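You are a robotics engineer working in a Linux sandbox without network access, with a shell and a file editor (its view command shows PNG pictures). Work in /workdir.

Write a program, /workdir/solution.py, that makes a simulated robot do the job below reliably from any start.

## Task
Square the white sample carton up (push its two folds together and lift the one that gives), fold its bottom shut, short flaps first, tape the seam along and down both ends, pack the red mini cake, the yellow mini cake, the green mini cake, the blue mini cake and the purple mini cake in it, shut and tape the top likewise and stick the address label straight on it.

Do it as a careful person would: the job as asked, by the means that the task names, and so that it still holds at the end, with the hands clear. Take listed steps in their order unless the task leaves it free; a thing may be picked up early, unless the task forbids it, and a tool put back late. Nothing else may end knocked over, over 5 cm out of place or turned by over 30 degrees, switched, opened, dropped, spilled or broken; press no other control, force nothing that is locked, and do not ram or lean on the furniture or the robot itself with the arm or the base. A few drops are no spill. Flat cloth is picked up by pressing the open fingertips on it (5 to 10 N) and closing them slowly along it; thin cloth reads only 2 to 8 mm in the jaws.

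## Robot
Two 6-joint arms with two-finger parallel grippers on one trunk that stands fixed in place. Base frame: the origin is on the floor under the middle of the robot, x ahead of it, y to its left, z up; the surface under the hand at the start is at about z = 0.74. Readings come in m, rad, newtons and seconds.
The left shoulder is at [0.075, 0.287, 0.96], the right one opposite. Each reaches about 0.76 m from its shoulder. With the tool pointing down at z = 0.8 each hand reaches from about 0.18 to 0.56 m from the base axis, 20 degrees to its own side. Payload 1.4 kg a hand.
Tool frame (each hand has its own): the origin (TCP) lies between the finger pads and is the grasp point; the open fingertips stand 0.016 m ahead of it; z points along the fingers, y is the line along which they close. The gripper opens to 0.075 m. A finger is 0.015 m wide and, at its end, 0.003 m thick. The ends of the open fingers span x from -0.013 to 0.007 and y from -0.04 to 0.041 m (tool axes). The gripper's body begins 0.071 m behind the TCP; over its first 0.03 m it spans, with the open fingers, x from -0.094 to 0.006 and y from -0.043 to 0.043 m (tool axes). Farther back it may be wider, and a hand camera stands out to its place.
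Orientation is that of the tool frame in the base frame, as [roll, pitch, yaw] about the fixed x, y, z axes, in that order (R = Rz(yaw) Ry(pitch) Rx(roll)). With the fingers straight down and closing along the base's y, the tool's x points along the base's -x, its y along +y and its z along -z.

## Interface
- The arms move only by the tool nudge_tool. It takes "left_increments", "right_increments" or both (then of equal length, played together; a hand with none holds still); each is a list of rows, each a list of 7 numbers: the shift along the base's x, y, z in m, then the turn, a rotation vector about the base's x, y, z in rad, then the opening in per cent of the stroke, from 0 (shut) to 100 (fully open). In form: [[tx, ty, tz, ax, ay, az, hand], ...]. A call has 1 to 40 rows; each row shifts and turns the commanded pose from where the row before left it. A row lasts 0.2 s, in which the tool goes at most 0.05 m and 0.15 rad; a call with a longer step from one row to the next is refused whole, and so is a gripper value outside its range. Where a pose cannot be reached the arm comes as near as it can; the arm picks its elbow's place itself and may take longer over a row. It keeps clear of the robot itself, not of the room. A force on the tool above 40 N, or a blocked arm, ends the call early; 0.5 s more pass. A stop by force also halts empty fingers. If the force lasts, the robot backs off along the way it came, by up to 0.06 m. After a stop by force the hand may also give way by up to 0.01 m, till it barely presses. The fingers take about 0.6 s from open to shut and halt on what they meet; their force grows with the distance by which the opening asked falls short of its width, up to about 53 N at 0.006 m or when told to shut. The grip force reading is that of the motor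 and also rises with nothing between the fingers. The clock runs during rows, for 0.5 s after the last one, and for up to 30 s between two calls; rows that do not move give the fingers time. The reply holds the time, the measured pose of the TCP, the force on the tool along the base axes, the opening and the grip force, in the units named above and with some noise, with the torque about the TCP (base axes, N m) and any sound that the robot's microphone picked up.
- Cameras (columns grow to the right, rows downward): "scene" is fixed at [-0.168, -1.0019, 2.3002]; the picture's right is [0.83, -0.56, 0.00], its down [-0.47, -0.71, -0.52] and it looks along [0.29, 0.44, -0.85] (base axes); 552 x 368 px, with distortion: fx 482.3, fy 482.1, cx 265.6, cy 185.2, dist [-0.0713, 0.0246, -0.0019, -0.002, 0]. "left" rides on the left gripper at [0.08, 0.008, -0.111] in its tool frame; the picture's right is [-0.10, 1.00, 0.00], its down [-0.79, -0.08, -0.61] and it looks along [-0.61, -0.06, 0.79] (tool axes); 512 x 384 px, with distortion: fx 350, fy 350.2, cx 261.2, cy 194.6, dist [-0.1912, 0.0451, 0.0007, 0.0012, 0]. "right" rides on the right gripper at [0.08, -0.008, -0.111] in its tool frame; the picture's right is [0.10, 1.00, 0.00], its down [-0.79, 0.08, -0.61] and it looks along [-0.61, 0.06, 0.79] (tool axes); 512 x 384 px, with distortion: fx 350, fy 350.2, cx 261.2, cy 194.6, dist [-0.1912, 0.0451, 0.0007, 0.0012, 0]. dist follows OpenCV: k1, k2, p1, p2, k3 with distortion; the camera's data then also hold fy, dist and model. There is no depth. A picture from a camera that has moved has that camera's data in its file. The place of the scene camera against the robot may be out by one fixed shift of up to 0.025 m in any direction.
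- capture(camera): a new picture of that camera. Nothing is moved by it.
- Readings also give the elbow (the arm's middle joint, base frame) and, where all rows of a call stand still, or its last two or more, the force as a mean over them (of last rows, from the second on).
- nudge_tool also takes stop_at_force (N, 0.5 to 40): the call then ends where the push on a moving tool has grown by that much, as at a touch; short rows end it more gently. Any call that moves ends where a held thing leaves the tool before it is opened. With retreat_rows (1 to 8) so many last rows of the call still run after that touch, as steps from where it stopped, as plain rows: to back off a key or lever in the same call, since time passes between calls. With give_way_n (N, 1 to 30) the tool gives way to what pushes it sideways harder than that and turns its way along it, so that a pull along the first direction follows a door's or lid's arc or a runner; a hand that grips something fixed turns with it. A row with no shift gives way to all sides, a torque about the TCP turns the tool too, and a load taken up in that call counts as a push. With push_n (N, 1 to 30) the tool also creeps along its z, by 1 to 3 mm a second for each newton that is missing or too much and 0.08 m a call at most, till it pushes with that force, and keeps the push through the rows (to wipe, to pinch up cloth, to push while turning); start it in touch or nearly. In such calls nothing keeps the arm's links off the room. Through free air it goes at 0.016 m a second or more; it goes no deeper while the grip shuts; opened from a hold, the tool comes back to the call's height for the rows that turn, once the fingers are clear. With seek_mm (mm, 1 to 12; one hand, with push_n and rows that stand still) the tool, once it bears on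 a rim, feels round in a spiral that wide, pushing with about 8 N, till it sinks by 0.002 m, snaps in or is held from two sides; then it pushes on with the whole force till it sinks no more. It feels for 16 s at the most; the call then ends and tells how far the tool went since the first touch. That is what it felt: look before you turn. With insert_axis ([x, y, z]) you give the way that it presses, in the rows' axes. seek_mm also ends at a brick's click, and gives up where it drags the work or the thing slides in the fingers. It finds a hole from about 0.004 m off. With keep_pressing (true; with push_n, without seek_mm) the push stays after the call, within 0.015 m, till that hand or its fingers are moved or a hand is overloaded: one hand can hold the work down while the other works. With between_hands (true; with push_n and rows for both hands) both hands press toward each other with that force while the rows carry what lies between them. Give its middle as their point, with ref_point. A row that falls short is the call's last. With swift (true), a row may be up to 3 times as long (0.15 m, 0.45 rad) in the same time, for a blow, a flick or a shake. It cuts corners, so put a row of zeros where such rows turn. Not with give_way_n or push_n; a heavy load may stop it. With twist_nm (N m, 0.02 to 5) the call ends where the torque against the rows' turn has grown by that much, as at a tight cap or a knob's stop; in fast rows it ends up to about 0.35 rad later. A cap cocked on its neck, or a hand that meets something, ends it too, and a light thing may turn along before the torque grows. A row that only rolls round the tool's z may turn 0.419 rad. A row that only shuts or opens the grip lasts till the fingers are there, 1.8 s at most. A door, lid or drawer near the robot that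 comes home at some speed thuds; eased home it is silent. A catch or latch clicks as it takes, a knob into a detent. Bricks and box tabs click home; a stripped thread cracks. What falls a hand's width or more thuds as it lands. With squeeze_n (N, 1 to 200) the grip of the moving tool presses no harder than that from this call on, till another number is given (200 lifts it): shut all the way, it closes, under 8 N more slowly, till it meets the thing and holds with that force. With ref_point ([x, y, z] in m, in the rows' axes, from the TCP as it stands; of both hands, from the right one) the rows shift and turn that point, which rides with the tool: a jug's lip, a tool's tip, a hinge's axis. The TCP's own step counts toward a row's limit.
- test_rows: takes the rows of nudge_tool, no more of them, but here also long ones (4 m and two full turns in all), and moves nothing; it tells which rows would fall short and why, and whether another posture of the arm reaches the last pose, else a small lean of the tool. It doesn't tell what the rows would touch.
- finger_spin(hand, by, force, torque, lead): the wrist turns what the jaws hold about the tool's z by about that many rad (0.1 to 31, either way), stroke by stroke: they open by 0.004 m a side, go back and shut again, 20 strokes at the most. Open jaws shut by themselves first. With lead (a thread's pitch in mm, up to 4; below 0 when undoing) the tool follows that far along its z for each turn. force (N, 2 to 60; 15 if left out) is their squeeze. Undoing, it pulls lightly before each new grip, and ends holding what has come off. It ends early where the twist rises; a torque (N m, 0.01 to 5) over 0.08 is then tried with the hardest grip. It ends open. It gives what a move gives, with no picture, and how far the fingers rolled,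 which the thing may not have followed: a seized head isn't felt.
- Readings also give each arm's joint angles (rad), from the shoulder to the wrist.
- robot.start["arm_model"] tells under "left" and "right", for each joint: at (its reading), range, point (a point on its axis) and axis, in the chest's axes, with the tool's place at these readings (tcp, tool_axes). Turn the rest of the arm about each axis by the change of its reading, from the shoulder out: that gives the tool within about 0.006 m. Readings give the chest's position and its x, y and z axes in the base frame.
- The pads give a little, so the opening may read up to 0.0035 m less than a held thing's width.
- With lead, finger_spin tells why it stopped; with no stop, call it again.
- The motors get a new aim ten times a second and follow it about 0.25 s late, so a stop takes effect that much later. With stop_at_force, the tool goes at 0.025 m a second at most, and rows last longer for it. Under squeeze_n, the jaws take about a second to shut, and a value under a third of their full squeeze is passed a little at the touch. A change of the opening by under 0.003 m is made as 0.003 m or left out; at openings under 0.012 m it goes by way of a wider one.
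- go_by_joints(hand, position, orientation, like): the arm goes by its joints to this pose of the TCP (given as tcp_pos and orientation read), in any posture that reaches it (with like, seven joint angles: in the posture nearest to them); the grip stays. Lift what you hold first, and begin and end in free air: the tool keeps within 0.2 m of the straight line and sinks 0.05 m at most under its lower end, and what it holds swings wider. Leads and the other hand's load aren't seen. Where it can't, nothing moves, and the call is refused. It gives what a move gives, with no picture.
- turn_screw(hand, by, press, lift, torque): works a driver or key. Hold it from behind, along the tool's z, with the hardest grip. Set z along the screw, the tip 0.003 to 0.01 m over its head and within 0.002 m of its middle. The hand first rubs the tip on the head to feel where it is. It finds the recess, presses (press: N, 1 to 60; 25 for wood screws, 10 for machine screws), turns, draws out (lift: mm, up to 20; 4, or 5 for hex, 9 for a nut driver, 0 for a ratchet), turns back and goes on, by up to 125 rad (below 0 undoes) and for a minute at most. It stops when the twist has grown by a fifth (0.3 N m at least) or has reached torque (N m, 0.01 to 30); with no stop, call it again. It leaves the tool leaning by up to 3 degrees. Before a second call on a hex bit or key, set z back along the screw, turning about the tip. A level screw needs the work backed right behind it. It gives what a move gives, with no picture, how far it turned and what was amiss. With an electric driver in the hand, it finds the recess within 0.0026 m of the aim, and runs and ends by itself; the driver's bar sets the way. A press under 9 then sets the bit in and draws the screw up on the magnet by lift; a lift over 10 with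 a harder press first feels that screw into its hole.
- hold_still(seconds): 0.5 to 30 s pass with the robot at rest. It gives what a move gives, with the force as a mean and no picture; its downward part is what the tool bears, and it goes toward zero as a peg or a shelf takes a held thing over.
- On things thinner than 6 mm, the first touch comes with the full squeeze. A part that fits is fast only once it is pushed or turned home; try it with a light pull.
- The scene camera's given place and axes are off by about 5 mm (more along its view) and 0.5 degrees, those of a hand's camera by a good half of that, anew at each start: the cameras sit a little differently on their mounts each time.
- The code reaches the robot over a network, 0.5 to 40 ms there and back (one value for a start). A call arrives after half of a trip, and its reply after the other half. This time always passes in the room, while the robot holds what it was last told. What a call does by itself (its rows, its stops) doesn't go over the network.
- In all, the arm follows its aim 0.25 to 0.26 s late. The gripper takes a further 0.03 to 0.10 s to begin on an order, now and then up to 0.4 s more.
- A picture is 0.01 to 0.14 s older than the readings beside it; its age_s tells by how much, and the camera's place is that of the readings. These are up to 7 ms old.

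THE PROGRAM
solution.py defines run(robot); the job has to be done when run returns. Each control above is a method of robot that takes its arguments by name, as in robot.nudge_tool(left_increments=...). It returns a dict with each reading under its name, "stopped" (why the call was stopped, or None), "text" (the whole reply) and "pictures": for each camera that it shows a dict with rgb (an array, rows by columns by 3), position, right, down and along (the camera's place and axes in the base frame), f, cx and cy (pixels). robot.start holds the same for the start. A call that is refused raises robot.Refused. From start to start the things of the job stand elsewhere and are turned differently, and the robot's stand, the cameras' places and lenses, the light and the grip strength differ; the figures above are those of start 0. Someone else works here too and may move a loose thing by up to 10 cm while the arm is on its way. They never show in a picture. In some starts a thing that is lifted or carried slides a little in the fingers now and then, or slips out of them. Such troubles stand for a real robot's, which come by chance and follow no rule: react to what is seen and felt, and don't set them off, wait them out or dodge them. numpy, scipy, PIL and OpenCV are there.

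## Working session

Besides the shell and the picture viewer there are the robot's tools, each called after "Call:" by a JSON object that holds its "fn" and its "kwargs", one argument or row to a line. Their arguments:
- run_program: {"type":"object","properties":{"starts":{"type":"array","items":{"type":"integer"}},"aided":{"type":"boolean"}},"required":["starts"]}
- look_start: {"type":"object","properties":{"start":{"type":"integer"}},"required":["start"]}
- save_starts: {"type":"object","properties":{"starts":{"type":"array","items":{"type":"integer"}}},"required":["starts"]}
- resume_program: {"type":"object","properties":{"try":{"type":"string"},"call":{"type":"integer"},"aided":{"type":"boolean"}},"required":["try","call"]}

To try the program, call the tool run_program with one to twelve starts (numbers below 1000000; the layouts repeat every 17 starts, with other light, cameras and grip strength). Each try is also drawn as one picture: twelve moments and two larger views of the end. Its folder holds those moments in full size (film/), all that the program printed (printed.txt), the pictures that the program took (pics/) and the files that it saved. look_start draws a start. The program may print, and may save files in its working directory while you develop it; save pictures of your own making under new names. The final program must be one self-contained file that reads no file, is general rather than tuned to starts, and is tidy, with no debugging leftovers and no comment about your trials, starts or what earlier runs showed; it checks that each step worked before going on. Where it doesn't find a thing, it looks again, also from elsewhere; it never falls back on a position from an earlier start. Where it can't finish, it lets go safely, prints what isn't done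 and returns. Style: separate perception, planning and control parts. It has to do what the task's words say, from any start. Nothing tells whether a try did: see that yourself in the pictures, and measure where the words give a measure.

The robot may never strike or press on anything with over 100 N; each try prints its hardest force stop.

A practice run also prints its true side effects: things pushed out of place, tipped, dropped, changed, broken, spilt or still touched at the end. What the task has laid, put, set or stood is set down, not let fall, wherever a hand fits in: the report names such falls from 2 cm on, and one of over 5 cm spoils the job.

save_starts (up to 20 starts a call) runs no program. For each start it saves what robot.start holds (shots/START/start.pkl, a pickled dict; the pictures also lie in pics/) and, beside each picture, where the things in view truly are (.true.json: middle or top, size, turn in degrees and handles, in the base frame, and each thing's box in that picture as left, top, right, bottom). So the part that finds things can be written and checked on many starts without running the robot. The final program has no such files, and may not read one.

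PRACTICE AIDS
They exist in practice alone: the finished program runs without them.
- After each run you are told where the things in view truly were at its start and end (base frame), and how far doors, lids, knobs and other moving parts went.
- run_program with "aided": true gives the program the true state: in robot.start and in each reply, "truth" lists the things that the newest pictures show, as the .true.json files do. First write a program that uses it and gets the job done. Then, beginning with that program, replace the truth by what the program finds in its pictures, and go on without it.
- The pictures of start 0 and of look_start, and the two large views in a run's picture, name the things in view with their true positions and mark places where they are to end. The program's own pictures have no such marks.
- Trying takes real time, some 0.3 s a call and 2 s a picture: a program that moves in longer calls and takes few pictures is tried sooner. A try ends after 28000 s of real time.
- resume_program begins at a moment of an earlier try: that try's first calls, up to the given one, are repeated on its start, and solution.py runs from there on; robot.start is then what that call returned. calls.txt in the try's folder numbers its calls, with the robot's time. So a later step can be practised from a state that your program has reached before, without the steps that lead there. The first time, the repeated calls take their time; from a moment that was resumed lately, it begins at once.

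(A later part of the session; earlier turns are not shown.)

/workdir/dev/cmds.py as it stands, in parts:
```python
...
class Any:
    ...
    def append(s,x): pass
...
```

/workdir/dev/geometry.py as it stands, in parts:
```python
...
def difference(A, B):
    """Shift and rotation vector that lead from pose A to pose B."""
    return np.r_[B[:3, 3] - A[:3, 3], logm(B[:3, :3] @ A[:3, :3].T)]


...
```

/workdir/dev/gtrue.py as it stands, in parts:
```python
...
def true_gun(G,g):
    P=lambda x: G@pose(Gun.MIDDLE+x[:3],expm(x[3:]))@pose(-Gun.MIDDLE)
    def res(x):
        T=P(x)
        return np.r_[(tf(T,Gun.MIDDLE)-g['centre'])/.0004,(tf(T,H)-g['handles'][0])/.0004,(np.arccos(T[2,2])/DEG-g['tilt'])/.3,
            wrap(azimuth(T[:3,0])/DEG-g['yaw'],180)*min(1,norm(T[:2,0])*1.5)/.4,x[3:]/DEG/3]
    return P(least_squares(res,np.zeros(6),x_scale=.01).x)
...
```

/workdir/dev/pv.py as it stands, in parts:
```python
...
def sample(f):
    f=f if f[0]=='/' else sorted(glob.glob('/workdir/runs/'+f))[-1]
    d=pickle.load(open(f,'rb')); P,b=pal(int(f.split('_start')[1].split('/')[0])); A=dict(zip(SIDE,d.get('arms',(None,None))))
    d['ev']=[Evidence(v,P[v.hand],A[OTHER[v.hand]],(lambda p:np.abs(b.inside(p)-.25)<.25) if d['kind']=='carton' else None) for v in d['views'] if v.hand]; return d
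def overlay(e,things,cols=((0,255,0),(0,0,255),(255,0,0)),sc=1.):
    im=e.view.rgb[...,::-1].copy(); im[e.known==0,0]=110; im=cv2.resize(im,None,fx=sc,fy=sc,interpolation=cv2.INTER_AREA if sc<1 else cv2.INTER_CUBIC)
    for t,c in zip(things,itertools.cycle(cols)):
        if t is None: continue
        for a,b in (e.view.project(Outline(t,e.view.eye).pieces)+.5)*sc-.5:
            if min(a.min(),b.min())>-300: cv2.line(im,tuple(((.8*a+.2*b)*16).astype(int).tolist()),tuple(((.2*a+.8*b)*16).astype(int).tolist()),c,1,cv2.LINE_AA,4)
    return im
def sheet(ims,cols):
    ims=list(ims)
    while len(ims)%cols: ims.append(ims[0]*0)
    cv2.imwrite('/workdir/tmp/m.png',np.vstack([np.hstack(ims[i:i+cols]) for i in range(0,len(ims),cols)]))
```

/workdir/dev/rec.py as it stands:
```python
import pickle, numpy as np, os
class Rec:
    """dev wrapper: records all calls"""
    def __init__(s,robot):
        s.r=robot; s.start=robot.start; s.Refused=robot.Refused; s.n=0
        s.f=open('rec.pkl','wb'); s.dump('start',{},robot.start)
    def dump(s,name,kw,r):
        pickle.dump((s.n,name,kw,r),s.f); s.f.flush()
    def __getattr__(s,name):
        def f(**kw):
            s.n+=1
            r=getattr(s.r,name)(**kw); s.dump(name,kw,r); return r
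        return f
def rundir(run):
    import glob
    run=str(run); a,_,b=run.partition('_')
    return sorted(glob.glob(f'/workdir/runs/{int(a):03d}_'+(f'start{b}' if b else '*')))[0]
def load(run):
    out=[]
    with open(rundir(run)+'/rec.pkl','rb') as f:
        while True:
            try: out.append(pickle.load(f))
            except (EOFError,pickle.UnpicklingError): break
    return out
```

Call:
{"fn": "resume_program", "kwargs": {
  "try": "078_start149",
  "call": 237,
  "aided": true
}}

```text
start 149: the program ran to its end; ended at 462 s after 27 calls; force stops 0; side effects: so gun is still touched; picture: runs/080_start149/film.png
truly, at the start (base frame, m): white sample carton middle [0.473, -0.188, 0.742], turned -48.0 degrees; mini cake middle [0.328, 0.249, 0.76], turned -118.0 degrees; white sample carton inside top [0.44, -0.218, 0.828], turned -48.0 degrees; mini cake middle [0.347, 0.112, 0.76], turned -173.0 degrees; mini cake middle [0.371, -0.016, 0.76], turned -100.0 degrees; mini cake middle [0.434, 0.143, 0.76], turned -108.0 degrees; mini cake middle [0.534, 0.058, 0.76], turned 6.0 degrees; address label middle [0.604, 0.176, 0.815], turned -66.0 degrees; white sample carton left bottom flap middle [0.383, -0.222, 0.749], turned to 0.0 degrees (shut 90.0, open 0.0); white sample carton left wall middle [0.45, -0.162, 0.749], turned to 2.0 degrees (shut 90.0, open 0.0); white sample carton front bottom flap middle [0.403, -0.251, 0.742], turned to 0.0 degrees (shut 90.0, open 0.0); white sample carton left top flap middle [0.516, -0.101, 0.749], turned to 0.0 degrees (shut 90.0, open 0.0); white sample carton front top flap middle [0.543, -0.125, 0.742], turned to 0.0 degrees (shut 90.0, open 0.0); label feeder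 middle [0.627, 0.187, 0.777], turned -66.0 degrees; white sample carton back bottom flap middle [0.517, -0.377, 0.752], turned to 0.0 degrees (shut 90.0, open 0.0); white sample carton back wall middle [0.587, -0.314, 0.752], turned to 178.0 degrees (shut 90.0, open 0.0)
truly, at the end (base frame, m): white sample carton middle [0.376, -0.266, 0.876], turned -56.0 degrees; mini cake middle [0.328, 0.249, 0.76], turned -118.0 degrees; white sample carton inside top [0.448, -0.218, 0.921], turned -56.0 degrees; mini cake middle [0.347, 0.112, 0.76], turned -173.0 degrees; mini cake middle [0.423, 0.227, 0.76], turned -40.0 degrees; mini cake middle [0.434, 0.143, 0.76], turned -108.0 degrees; address label middle [0.604, 0.176, 0.815], turned -66.0 degrees; red tape gun middle [0.591, -0.438, 1.134], turned 114.0 degrees; white sample carton front bottom flap middle [0.404, -0.247, 0.954], turned to 51.9 degrees (shut 90.0, open 0.0); white sample carton left bottom flap middle [0.405, -0.153, 0.925], turned to 88.1 degrees (shut 90.0, open 0.0); white sample carton back bottom flap middle [0.496, -0.189, 0.957], turned to 46.6 degrees (shut 90.0, open 0.0); white sample carton right bottom flap middle [0.493, -0.284, 0.925], turned to 87.8 degrees (shut 90.0, open 0.0); white sample carton right wall middle [0.517, -0.32, 0.876], turned to 89.1 degrees (shut 90.0, open 0.0); white sample carton front top flap middle [0.376, -0.266, 0.783], turned to 0.0 degrees (shut 90.0, open 0.0); white sample carton right top flap middle [0.517, -0.32, 0.787], turned to -0.0 degrees (shut 90.0, open 0.0)
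truly, parts that move: white sample carton left bottom flap turns from 90 (shut) to 0 (open) degrees: 0 at the start, 0 to 88.1 on the way, 88.1 at the end; white sample carton left wall turns from 90 (shut) to 0 (open) degrees: 2 at the start, 2 to 89.1 on the way, 89.1 at the end; white sample carton front bottom flap turns from 90 (shut) to 0 (open) degrees: 0 at the start, 0 to 51.9 on the way, 51.9 at the end; white sample carton left top flap turns from 90 (shut) to 0 (open) degrees: 0 at the start, 0 to 0 on the way, 0 at the end; white sample carton front top flap turns from 90 (shut) to 0 (open) degrees: 0 at the start, 0 to 0 on the way, 0 at the end; white sample carton back bottom flap turns from 90 (shut) to 0 (open) degrees: 0 at the start, 0 to 46.6 on the way, 46.6 at the end; white sample carton back wall turns from 90 (shut) to 0 (open) degrees: 178 at the start, 90.9 to 178 on the way, 90.9 at the end; white sample carton right bottom flap turns from 90 (shut) to 0 (open) degrees: 87.8 at the start, 87.8 to 87.8 on the way, 87.8 at the end
[-0.236  0.016  0.269]
[-0.144  0.11   0.311]
[-0.217  0.015  0.319]
```

```bash
cd /workdir/dev; export OMP_NUM_THREADS=1 OPENBLAS_NUM_THREADS=1; cat > /tmp/a.py <<'EOF'
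from pv import *
from gtrue import true_gun
ims=[]
for f in sorted(glob.glob('/workdir/runs/080*/see_*sight*')):
    d=sample(f); g=d['expected']; c=d['things']['carton']; T=true_gun(g.T,d['gun'])
    print('believed',(inv(c.T)@g.T)[:3,3],'true',(inv(d['true'].T)@T)[:3,3],'in gun frame',difference(np.eye(4),inv(inv(c.T)@g.T)@inv(d['true'].T)@T)*[1000,1000,1000,57,57,57])
    ims.append(overlay(d['ev'][0],[c,g]))
sheet(ims,3)
EOF
./py /tmp/a.py
```

```text
believed [ 0.188 -0.001  0.104] true [0.182 0.005 0.109] in gun frame [-1.089 -8.167 -5.611  1.302  3.245  0.697]
believed [ 0.188 -0.001  0.104] true [0.182 0.003 0.109] in gun frame [-1.042 -8.253 -3.811  0.526  2.843  0.727]
believed [ 0.173 -0.001  0.137] true [0.167 0.006 0.141] in gun frame [-2.114 -7.141 -6.866  2.649  3.205  0.694]
```

View /workdir/tmp/m.png

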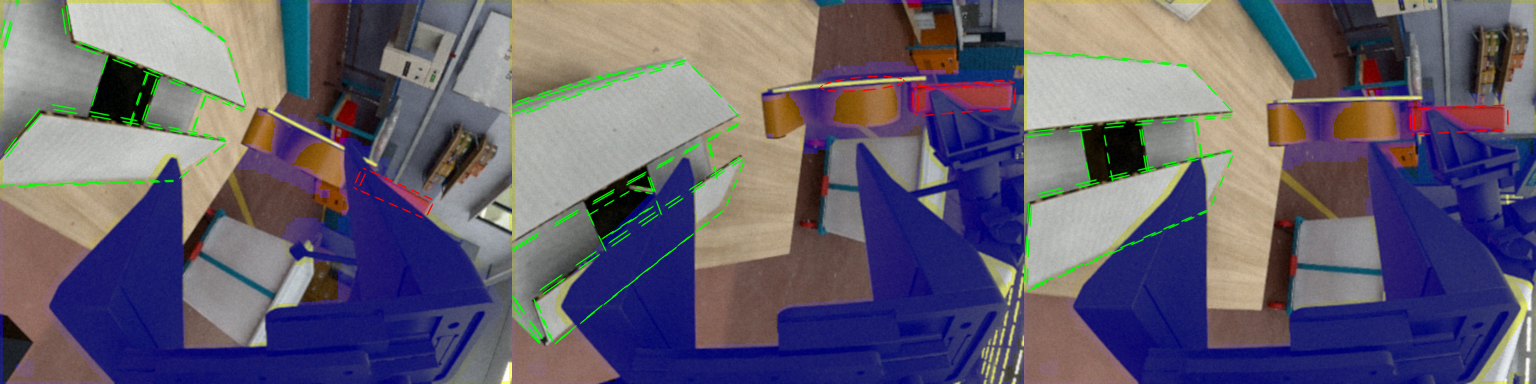

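```bash
cd /workdir/dev; wc -l geometry.py views.py control.py survey.py planning.py things.py finders.py search.py mover.py plans.py worker.py job.py; cat job.py
```

```text
   237 geometry.py
   205 views.py
   219 control.py
     1 survey.py
   202 planning.py
   226 things.py
   306 finders.py
   101 search.py
    99 mover.py
   476 plans.py
   265 worker.py
   471 job.py
  2808 total
from worker import *


# =====================================================================================
# Control: the steps of the job
# =====================================================================================
TOP_SPOTS = {"left": (-0.092, 0, TOP + 0.002), "right": (0.092, 0, TOP + 0.002)}
TAPED_DEPTH = 0.028


class Job(Worker):
    """Each step begins from the state that was last seen, so that it can be taken up again after a trouble."""

    def __init__(self, robot):
        super().__init__(robot)
        self.retry = 0

    # ---- the carton's place and shape ----------------------------------------------
    def drag(self, goal, spots, force=4):
        """Slide the carton to a pose with fingertips that press on it. They slip a little, so they go a little beyond."""
        arms, carton = self.arms, self.carton
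        for span in (1, 0.7):
            paths, merit = plan_drag(arms, carton, goal, {hand: vec(span, 1, 1) * spot for hand, spot in spots.items()})
            if merit > 0.03:
                break
        if merit < 0:
            goal = between(carton.T, goal, 0.6)
            paths, merit = plan_drag(arms, carton, goal, {"right": np.mean(list(spots.values()), 0)})
        require(merit, "drag the carton")
        arms.travel({**PARK, **{hand: raised(path[0], 0.04) for hand, path in paths.items()}}, 0)
        self.move({hand: [raised(path[0], 0.004), Step(path[0], -force * EZ)] for hand, path in paths.items()}, speed=0.06)
        ways = {hand: unit(tf(path[-1], TIP) - tf(path[0], TIP) + 1e-9) for hand, path in paths.items()}
        self.move({hand: [Step(shifted(T, 0.009 * ways[hand]), force * (0.33 * ways[hand] - EZ)) for T in path[1:]]
                   for hand, path in paths.items()}, speed=0.08)
        self.move({hand: [arms.where(hand), raised(arms.where(hand), 0.04)] for hand in paths}, speed=0.1)
        self.see_carton(carton.moved_to(goal))

    def make_room(self):
        """Bring the flat carton to where it can be squared, and the loose things out of its way."""
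        for enough in (0.06, 0.04, 0.02, 0, -0.02, -0.03):
            flat = self.carton
            there = plan_squaring_site(self.arms, flat, enough)
            self.clear(squaring_zone(self.arms, flat, there))
            if there is not flat:
                self.drag(there.T, {"left": (-0.15, 0.004, 0), "right": (0.11, 0.004, 0)}, 7)
            elif separation(self.see_carton(), flat) < 0.02:
                return
        raise Failure("the flat carton does not come to its place")

    def on_fold(self, flat):
        radius = norm(tf(self.arms.where("right"), TIP) - tf(on_table(*footing(flat)), (LENGTH / 2, 0, 0)))
        confirm(radius > 0.145, "the fingertip has slipped off the fold")

    def lead_fold(self, flat, *stages):
        """Lead the right fold along its arc through stages (angle, force), against the left fingertip on the other fold."""
        left, steps = fold_tool("left", flat, -0.125, 0), []
        for angle, force in stages:
            T = on_arc(flat, angle)
            push = force * unit(tf(left, TIP) - tf(T, TIP))
            steps.append((Step(left, -push * vec(1, 1, 0) - 2 * EZ), Step(T, push)))
        self.move(dict(zip(SIDE, zip(*steps))), speed=0.05)
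        self.on_fold(flat)

    def meet_groove(self, flat, height):
        """Set the left fingertip on the table at one fold of the flat carton, and the right one between the walls' ends at the other,
        at a height over the table as it feels it. The right hand repeats its approach till the joints' friction is made up for."""
        arms, u = self.arms, heading(footing(flat)[1])
        above = {"left": fold_tool("left", flat, -0.135, 0.008), "right": fold_tool("right", flat, 0.312, 0.008)}
        arms.travel({hand: raised(T, 0.04) for hand, T in above.items()}, 0)
        self.move({hand: [T] for hand, T in above.items()}, speed=0.08)
        arms.settle(above, 0.003, 1)
        self.move({hand: [Step(raised(arms.aimed(hand), -0.008), -4 * EZ)] for hand in SIDE}, speed=0.04, rest=1)
        goal = fold_tool("right", flat, 0.297, height + tf(arms.where("right"), TIP)[2] - TABLE_Z)
        T = shifted(goal, -0.003 * u - 0.001 * EZ)
        for _ in range(5):
            self.move({"left": [Step(fold_tool("left", flat, -0.122, 0), -2 * EZ)], "right": [shifted(T, 0.025 * u), T]}, speed=0.04)
            error = tf(goal, TIP) - tf(arms.where("right"), TIP)
            if abs(error[2]) < 0.0008:
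                break
            T = shifted(T, 0.8 * error - 0.5 * (error @ u) * u)

    def buckle(self, flat):
        """Push the flat carton's folds together and lift the right one."""
        arms, u = self.arms, heading(footing(flat)[1])
        self.meet_groove(flat, (0.0072, 0.0058, 0.0086)[self.retry % 3])
        left, right = fold_tool("left", flat, -0.125, 0), arms.aimed("right")
        for force, lift in ((3, 0), (12, 0), (25, 0), (25, 0.007), (25, 0.02)):
            self.move({"left": [Step(left, force * u - 2 * EZ)], "right": [Step(raised(right, lift), -force * u)]}, speed=0.03)
            self.on_fold(flat)
        self.lead_fold(flat, (15, 25), (25, 22), (35, 17))
        opened = norm(tf(arms.where("right"), TIP) - tf(arms.where("left"), TIP)) < 0.389
        if not opened:
            self.lead_fold(flat, (15, 17), (2, 12))
        confirm(opened, "the carton has not opened")

    def meet_fold(self, flat, angle):
        """Set the fingertips on both folds of a carton that stands partly open."""
        arms, u = self.arms, heading(footing(flat)[1])
        left, right = fold_tool("left", flat, -0.137, 0), on_arc(flat, angle)
        outward = unit(heading(footing(flat)[1]) * np.cos(angle * DEG / 2) + EZ * np.sin(angle * DEG / 2))
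        arms.travel({"left": raised(shifted(left, -0.01 * u), 0.04), "right": shifted(right, 0.04 * outward)}, 0)
        self.move({"left": [raised(left, 0.006), Step(left, -2 * EZ)], "right": [shifted(right, 0.016 * outward)]}, speed=0.06)
        arms.settle({"right": shifted(right, 0.016 * outward)}, 0.001)
        self.lead_fold(flat, (angle, 3), (angle, np.interp(angle, (20, 60, 90), (20, 9, 6))))

    def lean_over(self, flat, angle, seconds):
        """Lead the walls from their angle over to the other side and keep them there, so that they spring back square."""
        press = unit(-EZ - 0.22 * heading(footing(flat)[1]))
        self.lead_fold(flat, *[stage for stage in ((45, 13), (55, 10), (65, 8), (78, 6)) if stage[0] > angle], (max(angle, 90), 6))
        self.move({"left": [fold_tool("left", flat, -0.16, 0.04), fold_tool("left", flat, -0.24, 0.12)],
                   "right": [Step(on_arc(flat, 94), 8 * press), Step(on_arc(flat, 98), 11 * press)]})
        self.go("right", *[Step(on_arc(flat, angle), 10 * press) for angle in (108, 116, 124, 132, 137)], speed=0.05)
        self.arms.rest(seconds)
        self.go("right", *[Step(on_arc(flat, angle), 2 * press) for angle in (125, 112, 100)], raised(on_arc(flat, 94), 0.008),
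                raised(on_arc(flat, 94), 0.05), speed=0.06)
        self.see_carton(flat.sheared(0))

    def square(self):
        for seconds in (6, 10, 20):
            if self.carton.shear < 4 * DEG:
                break
            angle = 90 - self.carton.shear / DEG
            if angle < 12:
                self.make_room()
            self.guesses = [self.carton.sheared(shear * DEG) for shear in (0, 45)]
            if angle < 12:
                self.buckle(self.carton)
            else:
                self.meet_fold(self.carton, angle)
            self.lean_over(self.carton, angle, seconds)
        confirm(abs(self.carton.shear) < 12 * DEG, "the carton is not square")

    def stand_up(self, foot):
        arms, carton = self.arms, self.carton
        meet, path, merit, standing = plan_stand_up(arms, carton, standing_site(arms, STANDING_YAW), foot)
        require(merit, "stand the carton up")
        arms.travel({"left": PARK["left"], "right": drawn_back(meet, FLAP_ENTRY)}, 0.05)
        self.arrive("right", meet, speed=0.06)
        self.go("right", Step(between(meet, path[0], 0.5), opening=0.02), Step(path[0], opening=0), rest=3, speed=0.05)
        confirm(0.0012 < arms.width("right") < 0.009, "the right hand has missed the flap")
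        self.guesses = [standing.folded({FAR_FLAP: -10 * DEG}), carton]
        self.go("right", *[raised(T, -0.004 * (k >= 4)) for k, T in enumerate(path)][1:], speed=0.06, rest=1)
        arms.grip("right", 0.05)
        self.go("right", drawn_back(path[-1], 0.045), speed=0.08)
        confirm(not self.see_carton().lies, "the carton has fallen back")

    def lay_down(self):
        arms = self.arms
        for _ in range(3):
            there = plan_turning_site(arms, self.carton)
            if there is self.carton:
                break
            self.drag(there.T, TOP_SPOTS)
        path, merit, lying_down = plan_lay_down(arms, self.carton)
        require(merit, "lay the carton down")
        arms.travel({"left": PARK["left"], "right": raised(path[0], 0.04)}, 0)
        self.arrive("right", raised(path[0], 0.008), speed=0.06)
        arms.bias["right"] = (arms.aimed("right") - raised(path[0], 0.008))[:3, 3]
        self.guesses = [lying_down.moved_to(shifted(lying_down.T, 0.05 * lying_down.T[:3, 2])), self.carton]
        arms.track([{"right": [Step(T, -force * EZ)]} for T, force in zip(path, (4, 4, 3, 2, 1.5))], np.eye(3)[:2], speed=0.04)
        self.go("right", *[shifted(T, arms.bias["right"]) for T in path[5:]], speed=0.03)
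        confirm(self.see_carton().lies, "the carton has not tipped over")

    def upend(self):
        """Stand the squared carton on its top flaps."""
        if self.carton.lies:
            self.square()
            self.stand_up(HEIGHT / 2 + FLAP)

    def turn_over(self):
        if self.carton.shut:
            self.lay_down()
        if self.carton.lies:
            self.stand_up(TOP)
        self.spread()

    # ---- flaps ---------------------------------------------------------------------
    def spread(self):
        """Slide the open carton to its site and bend its long flaps outward, clear of the short ones."""
        arms, site = self.arms, standing_site(self.arms, FOLDING_YAW)
        if self.carton.gapes and stands_at(self.carton, site, 0.025, 5 * DEG):
            return
        paths, merit, spread = plan_spread(arms, self.carton, site, -46 * DEG)
        if merit < 0:
            self.slide_to(site)
            paths, merit, spread = plan_spread(arms, self.carton, site, -46 * DEG)
        require(merit, "spread the long flaps")
        self.pinch(paths)
        self.move({hand: [Step(T, -EZ) for T in path[2:5]] for hand, path in paths.items()}, speed=0.06)
        arms.rest(4)
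        self.move({hand: [path[3], Step(path[3], opening=PINCH_OPENING)] for hand, path in paths.items()}, speed=0.08)
        self.move({hand: [path[5]] for hand, path in paths.items()})
        flaps = self.see_carton(spread).flaps
        confirm(max(flaps[key] for key in LONG_FLAPS) < -4 * DEG, "the long flaps do not stay spread")

    def fold(self, hand, pinch, roll, press, holding=None):
        """Bend a flap and keep the fingertip on it. The other hand, if it is holding a flap down, leaves when this one takes over."""
        arms = self.arms
        self.pinch({hand: pinch})
        self.go(hand, *roll[:3], speed=0.07)
        if holding:
            self.leave_flap(OTHER[hand], holding)
            self.park(OTHER[hand])
        for steps, speed in ((roll[3:], 0.07), (press[:2], 0.018), (press[2:] + press[-1:], 0.07)):
            arms.track([{hand: [step]} for step in steps], EZ[None], speed=speed)

    def leave_flap(self, hand, steps):
        self.go(hand, steps[-2].T, raised(steps[2].T, 0.01), raised(steps[2].T, 0.06), speed=0.08)

    def fold_alone(self, hand, key, last, seconds):
        arms, carton = self.arms, self.carton
        plan = plan_fold(arms, hand, carton, key, last)
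        self.park(OTHER[hand])
        self.fold(hand, *plan)
        arms.rest(seconds)
        self.leave_flap(hand, plan[2])
        self.see_carton(carton.folded({key: 0.64 * (last - 12) * DEG}))

    def crease(self, hand, key, last):
        """Bend a flap far beyond level, so that it springs back to level."""
        arms, carton = self.arms, self.carton
        steps = plan_crease(arms, hand, carton, key, last)
        arms.travel({OTHER[hand]: PARK[OTHER[hand]], hand: raised(steps[0].T, 0.03)}, steps[0].opening)
        arms.track([{hand: [step]} for step in steps[:1] * 2 + steps + steps[-1:]], sliding=True, speed=0.05)
        arms.rest(2)
        self.go(hand, *[Step(step.T, opening=step.opening) for step in steps[-2::-1]], raised(steps[0].T, 0.03), speed=0.06)
        self.see_carton(carton.folded({key: PI / 2}))

    def fold_right_flap(self):
        if self.carton.flaps[RIGHT_FLAP] < 42 * DEG:
            self.fold_alone("right", RIGHT_FLAP, 100, 3 + 4 * self.retry)
            confirm(self.carton.flaps[RIGHT_FLAP] > 42 * DEG, "the right flap has sprung back")
        for last, enough in ((152, 82), (158, 80), (162, 75)):
            if self.carton.flaps[RIGHT_FLAP] < enough * DEG:
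                self.crease("right", RIGHT_FLAP, last)
        confirm(self.carton.flaps[RIGHT_FLAP] > 71 * DEG, "the right flap does not stay down")

    def fold_far_flap(self):
        """The right hand folds the left short flap and holds it down till the far flap lies over it."""
        arms, carton = self.arms, self.carton
        short, far = plan_trapping(arms, carton)
        self.park("left")
        self.guesses = [carton.folded({LEFT_FLAP: 87 * DEG, FAR_FLAP: 50 * DEG})]
        self.fold("right", *short)
        self.fold("left", *far, holding=short[2])
        arms.rest(6)
        self.leave_flap("left", far[2])
        confirm(self.see_carton().traps_short_flaps, "the far flap does not lie over the short ones")

    def slide_to(self, site):
        for _ in range(2):
            if stands_at(self.carton, site, 0.016, 4 * DEG):
                break
            if self.carton.shut:
                self.drag(raised(site, self.carton.T[2, 3] - TABLE_Z), TOP_SPOTS)
                continue
            hand, path, there = plan_slide(self.arms, self.carton, site)
            self.park(OTHER[hand])
            self.pinch({hand: path})
            self.go(hand, Step(path[2], -0.5 * EZ), speed=0.04, turn=0.15)
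            self.arms.settle({hand: path[2]}, 0.003, 2)
            self.go(hand, Step(path[2], opening=PINCH_OPENING), path[3], speed=0.08)
            self.see_carton(there)

    def hold_long_flaps(self):
        """Leaves the left hand holding both flaps down."""
        arms, carton = self.arms, self.carton
        hold = plan_press(arms, "left", carton, -0.075, STROKE, alone=False)
        astride = shifted(hold, np.mean(carton.gap) * carton.T[:3, 1])
        arms.travel({"left": raised(astride, 0.085)}, STROKE)
        self.arrive("left", raised(astride, 0.07), speed=0.06)
        self.go("left", raised(arms.aimed("left"), -0.025), Step(raised(hold, 0.025), -3 * EZ), Step(hold, -10 * EZ), Step(hold, -16 * EZ), speed=0.04)
        carton = self.see_carton(carton.closed(), carton.closed(60 * DEG), hands=["right"])
        self.guesses = [carton.closed(), carton.closed(52 * DEG)]
        confirm(carton.shut, "the long flaps are not down")

    def close(self):
        """Fold the upper flaps shut, short ones first, and tape them."""
        if self.is_taped():
            return
        self.stage_gun()
        if not self.carton.traps_short_flaps:
            self.spread()
            self.fold_right_flap()
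            self.fold_far_flap()
        for seconds in (6, 8, 12):
            if np.ptp(self.carton.gap) > 0.061:
                self.fold_alone("left", min(LONG_FLAPS, key=self.carton.flaps.get), 90, seconds)
        confirm(np.ptp(self.carton.gap) < 0.069, "the long flaps have sprung back")
        self.slide_to(standing_site(self.arms, TAPING_YAW))
        self.hold_long_flaps()
        self.tape()
        confirm(self.is_taped(), "the tape does not run along the seam and down both ends")

    # ---- tape ----------------------------------------------------------------------
    def tape(self):
        """Roll the gun up the right wall, along the seam and down the left wall, and cut the tape. The left hand holds the carton:
        first astride the seam, then beside it."""
        arms, carton = self.arms, self.carton
        R = carton.T[:3, :3]
        raises, merit = plan_taping(arms, carton, TAPING_GRIP)
        require(merit, "tape the seam")

        def step(x, z, raise_by, fx=0.0, fz=0.0):
            T = shifted(gun_upright(carton, x, z, raise_by), -ROLLER_DRIFT * (fz < -2 and x < 0.05) * R[:, 1])
            return Step(T @ TAPING_GRIP, R @ vec(fx, 0, fz), inv(TAPING_GRIP)[:3, 3])

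        def roll(steps, lower=0.0, cutting=False):
            """Returns how far the roller has gone beyond its last aim."""
            for s in [s.shifted(-lower * EZ) for s in steps]:
                pressing = R.T @ s.wrench[:3]
                brace = Step(arms.aimed("left"), -HOLDING_FORCE * EZ - 0.6 * pressing[0] * R[:, 0])
                arms.track([{"right": [s]}], R.T[np.abs(pressing) < 1.2], meanwhile={"left": [brace]}, speed=0.05)
                beyond = (tf(arms.where("right"), s.at) - tf(s.T, s.at)) @ unit(s.wrench[:3] + 1e-9)
                confirm(norm(pressing) < 3 or beyond < 0.022, "the tape gun has lost touch with the carton")
                confirm(cutting or not arms.heard("snap"), "the tape has torn")
            return beyond

        steps = [step(x, z, raise_by, fx, fz) for (x, z, _, _, fx, fz), raise_by in zip(TAPE_PATH, raises)]
        cuts = [step(-WALL_RUN, TAPE_PATH[-1][1], raise_by, 4, 0) for raise_by in (42, 50, 56, 62)]
        off = step(-WALL_RUN - 0.025, TAPE_PATH[-1][1], 42)
        self.take_gun(TAPING_GRIP)
        hold = plan_hold(arms, carton, steps[HAND_OVER:] + cuts + [off])
        arms.travel({"right": steps[0].T}, speed=0.15, turn=0.5)
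        lower = np.clip(roll(steps[:HAND_OVER + 1]) - GRIP_GIVE, 0, 0.012)
        self.go("left", arms.aimed("left"), raised(arms.aimed("left"), 0.035))
        arms.travel({"left": raised(hold, 0.03)}, 0)
        self.go("left", hold, Step(hold, -16 * EZ), speed=0.06)
        roll(steps[HAND_OVER + 1:-1], lower)
        for cut in steps[-1:] + cuts:
            roll([cut], lower, cutting=True)
            if arms.heard("snap"):
                break
        self.move({"right": [off], "left": [Step(hold, -12 * EZ)]}, speed=0.05)
        self.go("left", hold, raised(hold, 0.03))
        self.park("left")
        self.put_down("right")
        self.see_carton()

    def is_taped(self):
        """Judge the tape by the last look at the carton."""
        return self.carton.shut and taped_share(self.carton, self.seen, -0.115, 0.115) > 0.85 and all(map(self.end_is_taped, SIDE))

    def end_is_taped(self, hand):
        """Whether the tape runs down the end wall on this hand's side. The hand takes a closer look if the last one does not show that."""
        carton, side = self.carton, -SIDE[hand]
        for sight in ((-side, 0.2, -0.2), (-side, 0.3, -0.6)):
            with contextlib.suppress(Failure):
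                if taped_depth(carton, self.seen, side) < TAPED_DEPTH:
                    self.view_from([hand], carton.at(side * END, 0, 0.02), 0.33, carton.T[:3, :3] @ sight)
                    self.look([hand])
        return taped_depth(carton, self.seen, side) >= TAPED_DEPTH

    # ---- cakes and label -----------------------------------------------------------
    def look_inside(self):
        self.arms.travel({"right": plan_view(self.arms, "right", self.carton.at(0, 0.05, 0), -EZ)}, speed=0.16, turn=0.55)
        return self.look(["right"])

    def is_packed(self, name):
        return holds(self.carton, name, self.seen) or holds(self.carton, name, self.look_inside())

    def pack(self, name):
        arms = self.arms
        if name not in self.things and self.is_packed(name):
            return
        self.spread()
        paths, setting = plan_packing(arms, self.carton, COLOURS.index(name))

        def merits():
            return np.minimum(setting, cake_merits(arms, "right", name, self.known(name).T).max(1) + 0.04)

        enough = min(0.09, setting.max() - 0.02)
        if merits().max() < enough:
            self.move_cake(name, self.carton.points(), setting > enough)
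        self.park("left")
        tilt = best(range(len(paths)), merits(), "pack the %s cake" % name, 0.2, -0.0002 * np.abs(CAKE_TILTS))
        entry, above, low, there, clear = paths[tilt]
        self.pick_cake("right", name, tilt)
        confirm(not has_moved(self.carton, self.look_inside()), "the carton has been moved")
        arms.travel({"right": entry}, speed=0.16, turn=0.55)
        self.arrive("right", above, speed=0.1)
        arms.bias["right"] = (arms.aimed("right") - above)[:3, 3]
        arms.track([{"right": [Step(T)]} for T in (low, there, raised(there, -0.004))], speed=0.06)
        del self.loads["right"]
        arms.let_go("right", 0.066)
        self.go("right", clear, entry, speed=0.1)
        arms.grip("right", STROKE, 1, squeeze_n=200)
        self.see_carton()
        confirm(self.is_packed(name), "the %s cake does not show in the carton" % name)

    def take_label(self):
        """Peel the label off its feeder by its free end. Returns the tool's pose in the label's frame."""
        arms = self.arms
        there = plan_labelling_site(arms, self.carton)
        if there is not self.carton:
            self.drag(there.T, TOP_SPOTS, 6)
        self.park("right")
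        label = self.see("feeder", "left", 0.33).T
        confirm(share("white", self.seen, label, (-0.02, 0.05), (-0.03, 0.03)) > 0.4, "there is no label on the feeder")
        grip = best(LABEL_GRIPS, label_merits(arms, self.carton), "take the label", 0.15, -0.001 * np.arange(len(LABEL_GRIPS)))
        arms.travel({"left": shifted(label @ grip, -0.04 * label[:3, 0])}, 0.035)
        self.arrive("left", label @ grip, speed=0.04)
        arms.grip("left", 0, 5)
        self.go("left", *[shifted(label @ grip, rise * EZ - back * label[:3, 0]) for rise, back in ((0.015, 0.005), (0.05, 0.03))], speed=0.025)
        self.go("left", shifted(label @ grip, 0.14 * EZ - 0.06 * label[:3, 0]), speed=0.06)
        arms.take("left", carried(inv(grip), balls((-0.03, 0, -0.015), (0.03, 0, -0.055), 0.04, 2)))
        return grip

    def lay_label(self, grip):
        """Lower the label onto the carton, free end first; the right hand holds that end while the left lets go."""
        arms = self.arms
        for _ in range(3):
            carton = self.carton
            arms.travel({"left": label_on(carton, 0, 0.1) @ grip}, speed=0.12, turn=0.4)
            if separation(self.see_carton(hands=["right"]), carton) < 0.02:
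                break
        self.arrive("left", label_on(carton, 0, 0.075, 5) @ grip, speed=0.05)
        offset = (arms.aimed("left") - label_on(carton, 0, 0.075, 5) @ grip)[:3, 3]
        self.go("left", *[shifted(label_on(carton, 0, height, pitch) @ grip, offset) for height, pitch in ((0.04, 15), (0.012, 12))], speed=0.03)
        arms.take("left", NOTHING)
        dab = plan_press(arms, "right", carton, 0.015, alone=False)
        arms.travel({"right": raised(dab, 0.05)}, 0)
        self.go("right", dab, Step(dab, -8 * EZ), speed=0.05)
        arms.grip("left", 0.014)
        self.go("left", label_on(carton, 0.05, 0.012, 12) @ grip, speed=0.02)
        self.go("left", label_on(carton, 0.07, 0.07, 20) @ grip)
        self.go("right", dab, raised(dab, 0.05))

    def is_labelled(self):
        """Whether, in the last look at the carton, something hides the middle of its tape."""
        return taped_share(self.carton, self.seen, -0.055, 0.025) < 0.25

    def stick_label(self):
        self.see_carton()
        if not self.is_labelled():
            self.lay_label(self.take_label())
        self.park("left")
        for x in (0.028, -0.015, -0.055):
            dab = plan_press(self.arms, "right", self.carton, x, 0.04)
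            self.arms.travel({"right": raised(dab, 0.04)}, 0.04)
            self.go("right", dab, Step(dab, -7 * EZ), dab, raised(dab, 0.04), speed=0.06)
        self.see_carton()
        confirm(self.is_labelled(), "the label does not show on the carton")

    # ---- the whole job -------------------------------------------------------------
    def steps(self):
        return [("find the things", self.survey), ("square the carton up", self.upend), ("fold and tape its bottom", self.close),
                ("turn it over", self.turn_over), *[("pack the %s cake" % name, functools.partial(self.pack, name)) for name in COLOURS],
                ("shut and tape the top", self.close), ("stick the label on", self.stick_label)]

    def attempt(self, step, tries=6):
        """Take a step, again after each trouble. Returns whether it worked."""
        troubles = Failure, self.arms.robot.Refused
        for self.retry in range(tries):
            try:
                step()
                return True
            except troubles as trouble:
                print("Trouble: %s." % trouble)
            with contextlib.suppress(*troubles):
                self.recover()
        return False


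def run(robot):
    job = Job(robot)
    left_to_do = [what for what, _ in itertools.dropwhile(lambda step: job.attempt(step[1]), job.steps())]
    for what, step in (("put the tape gun back", job.return_gun), ("draw the hands back", functools.partial(job.park, *SIDE))):
        if not job.attempt(step, 3):
            left_to_do.append(what)
    print("Not done: %s." % "; ".join(left_to_do) if left_to_do else "The carton is packed, taped and labelled.")
```

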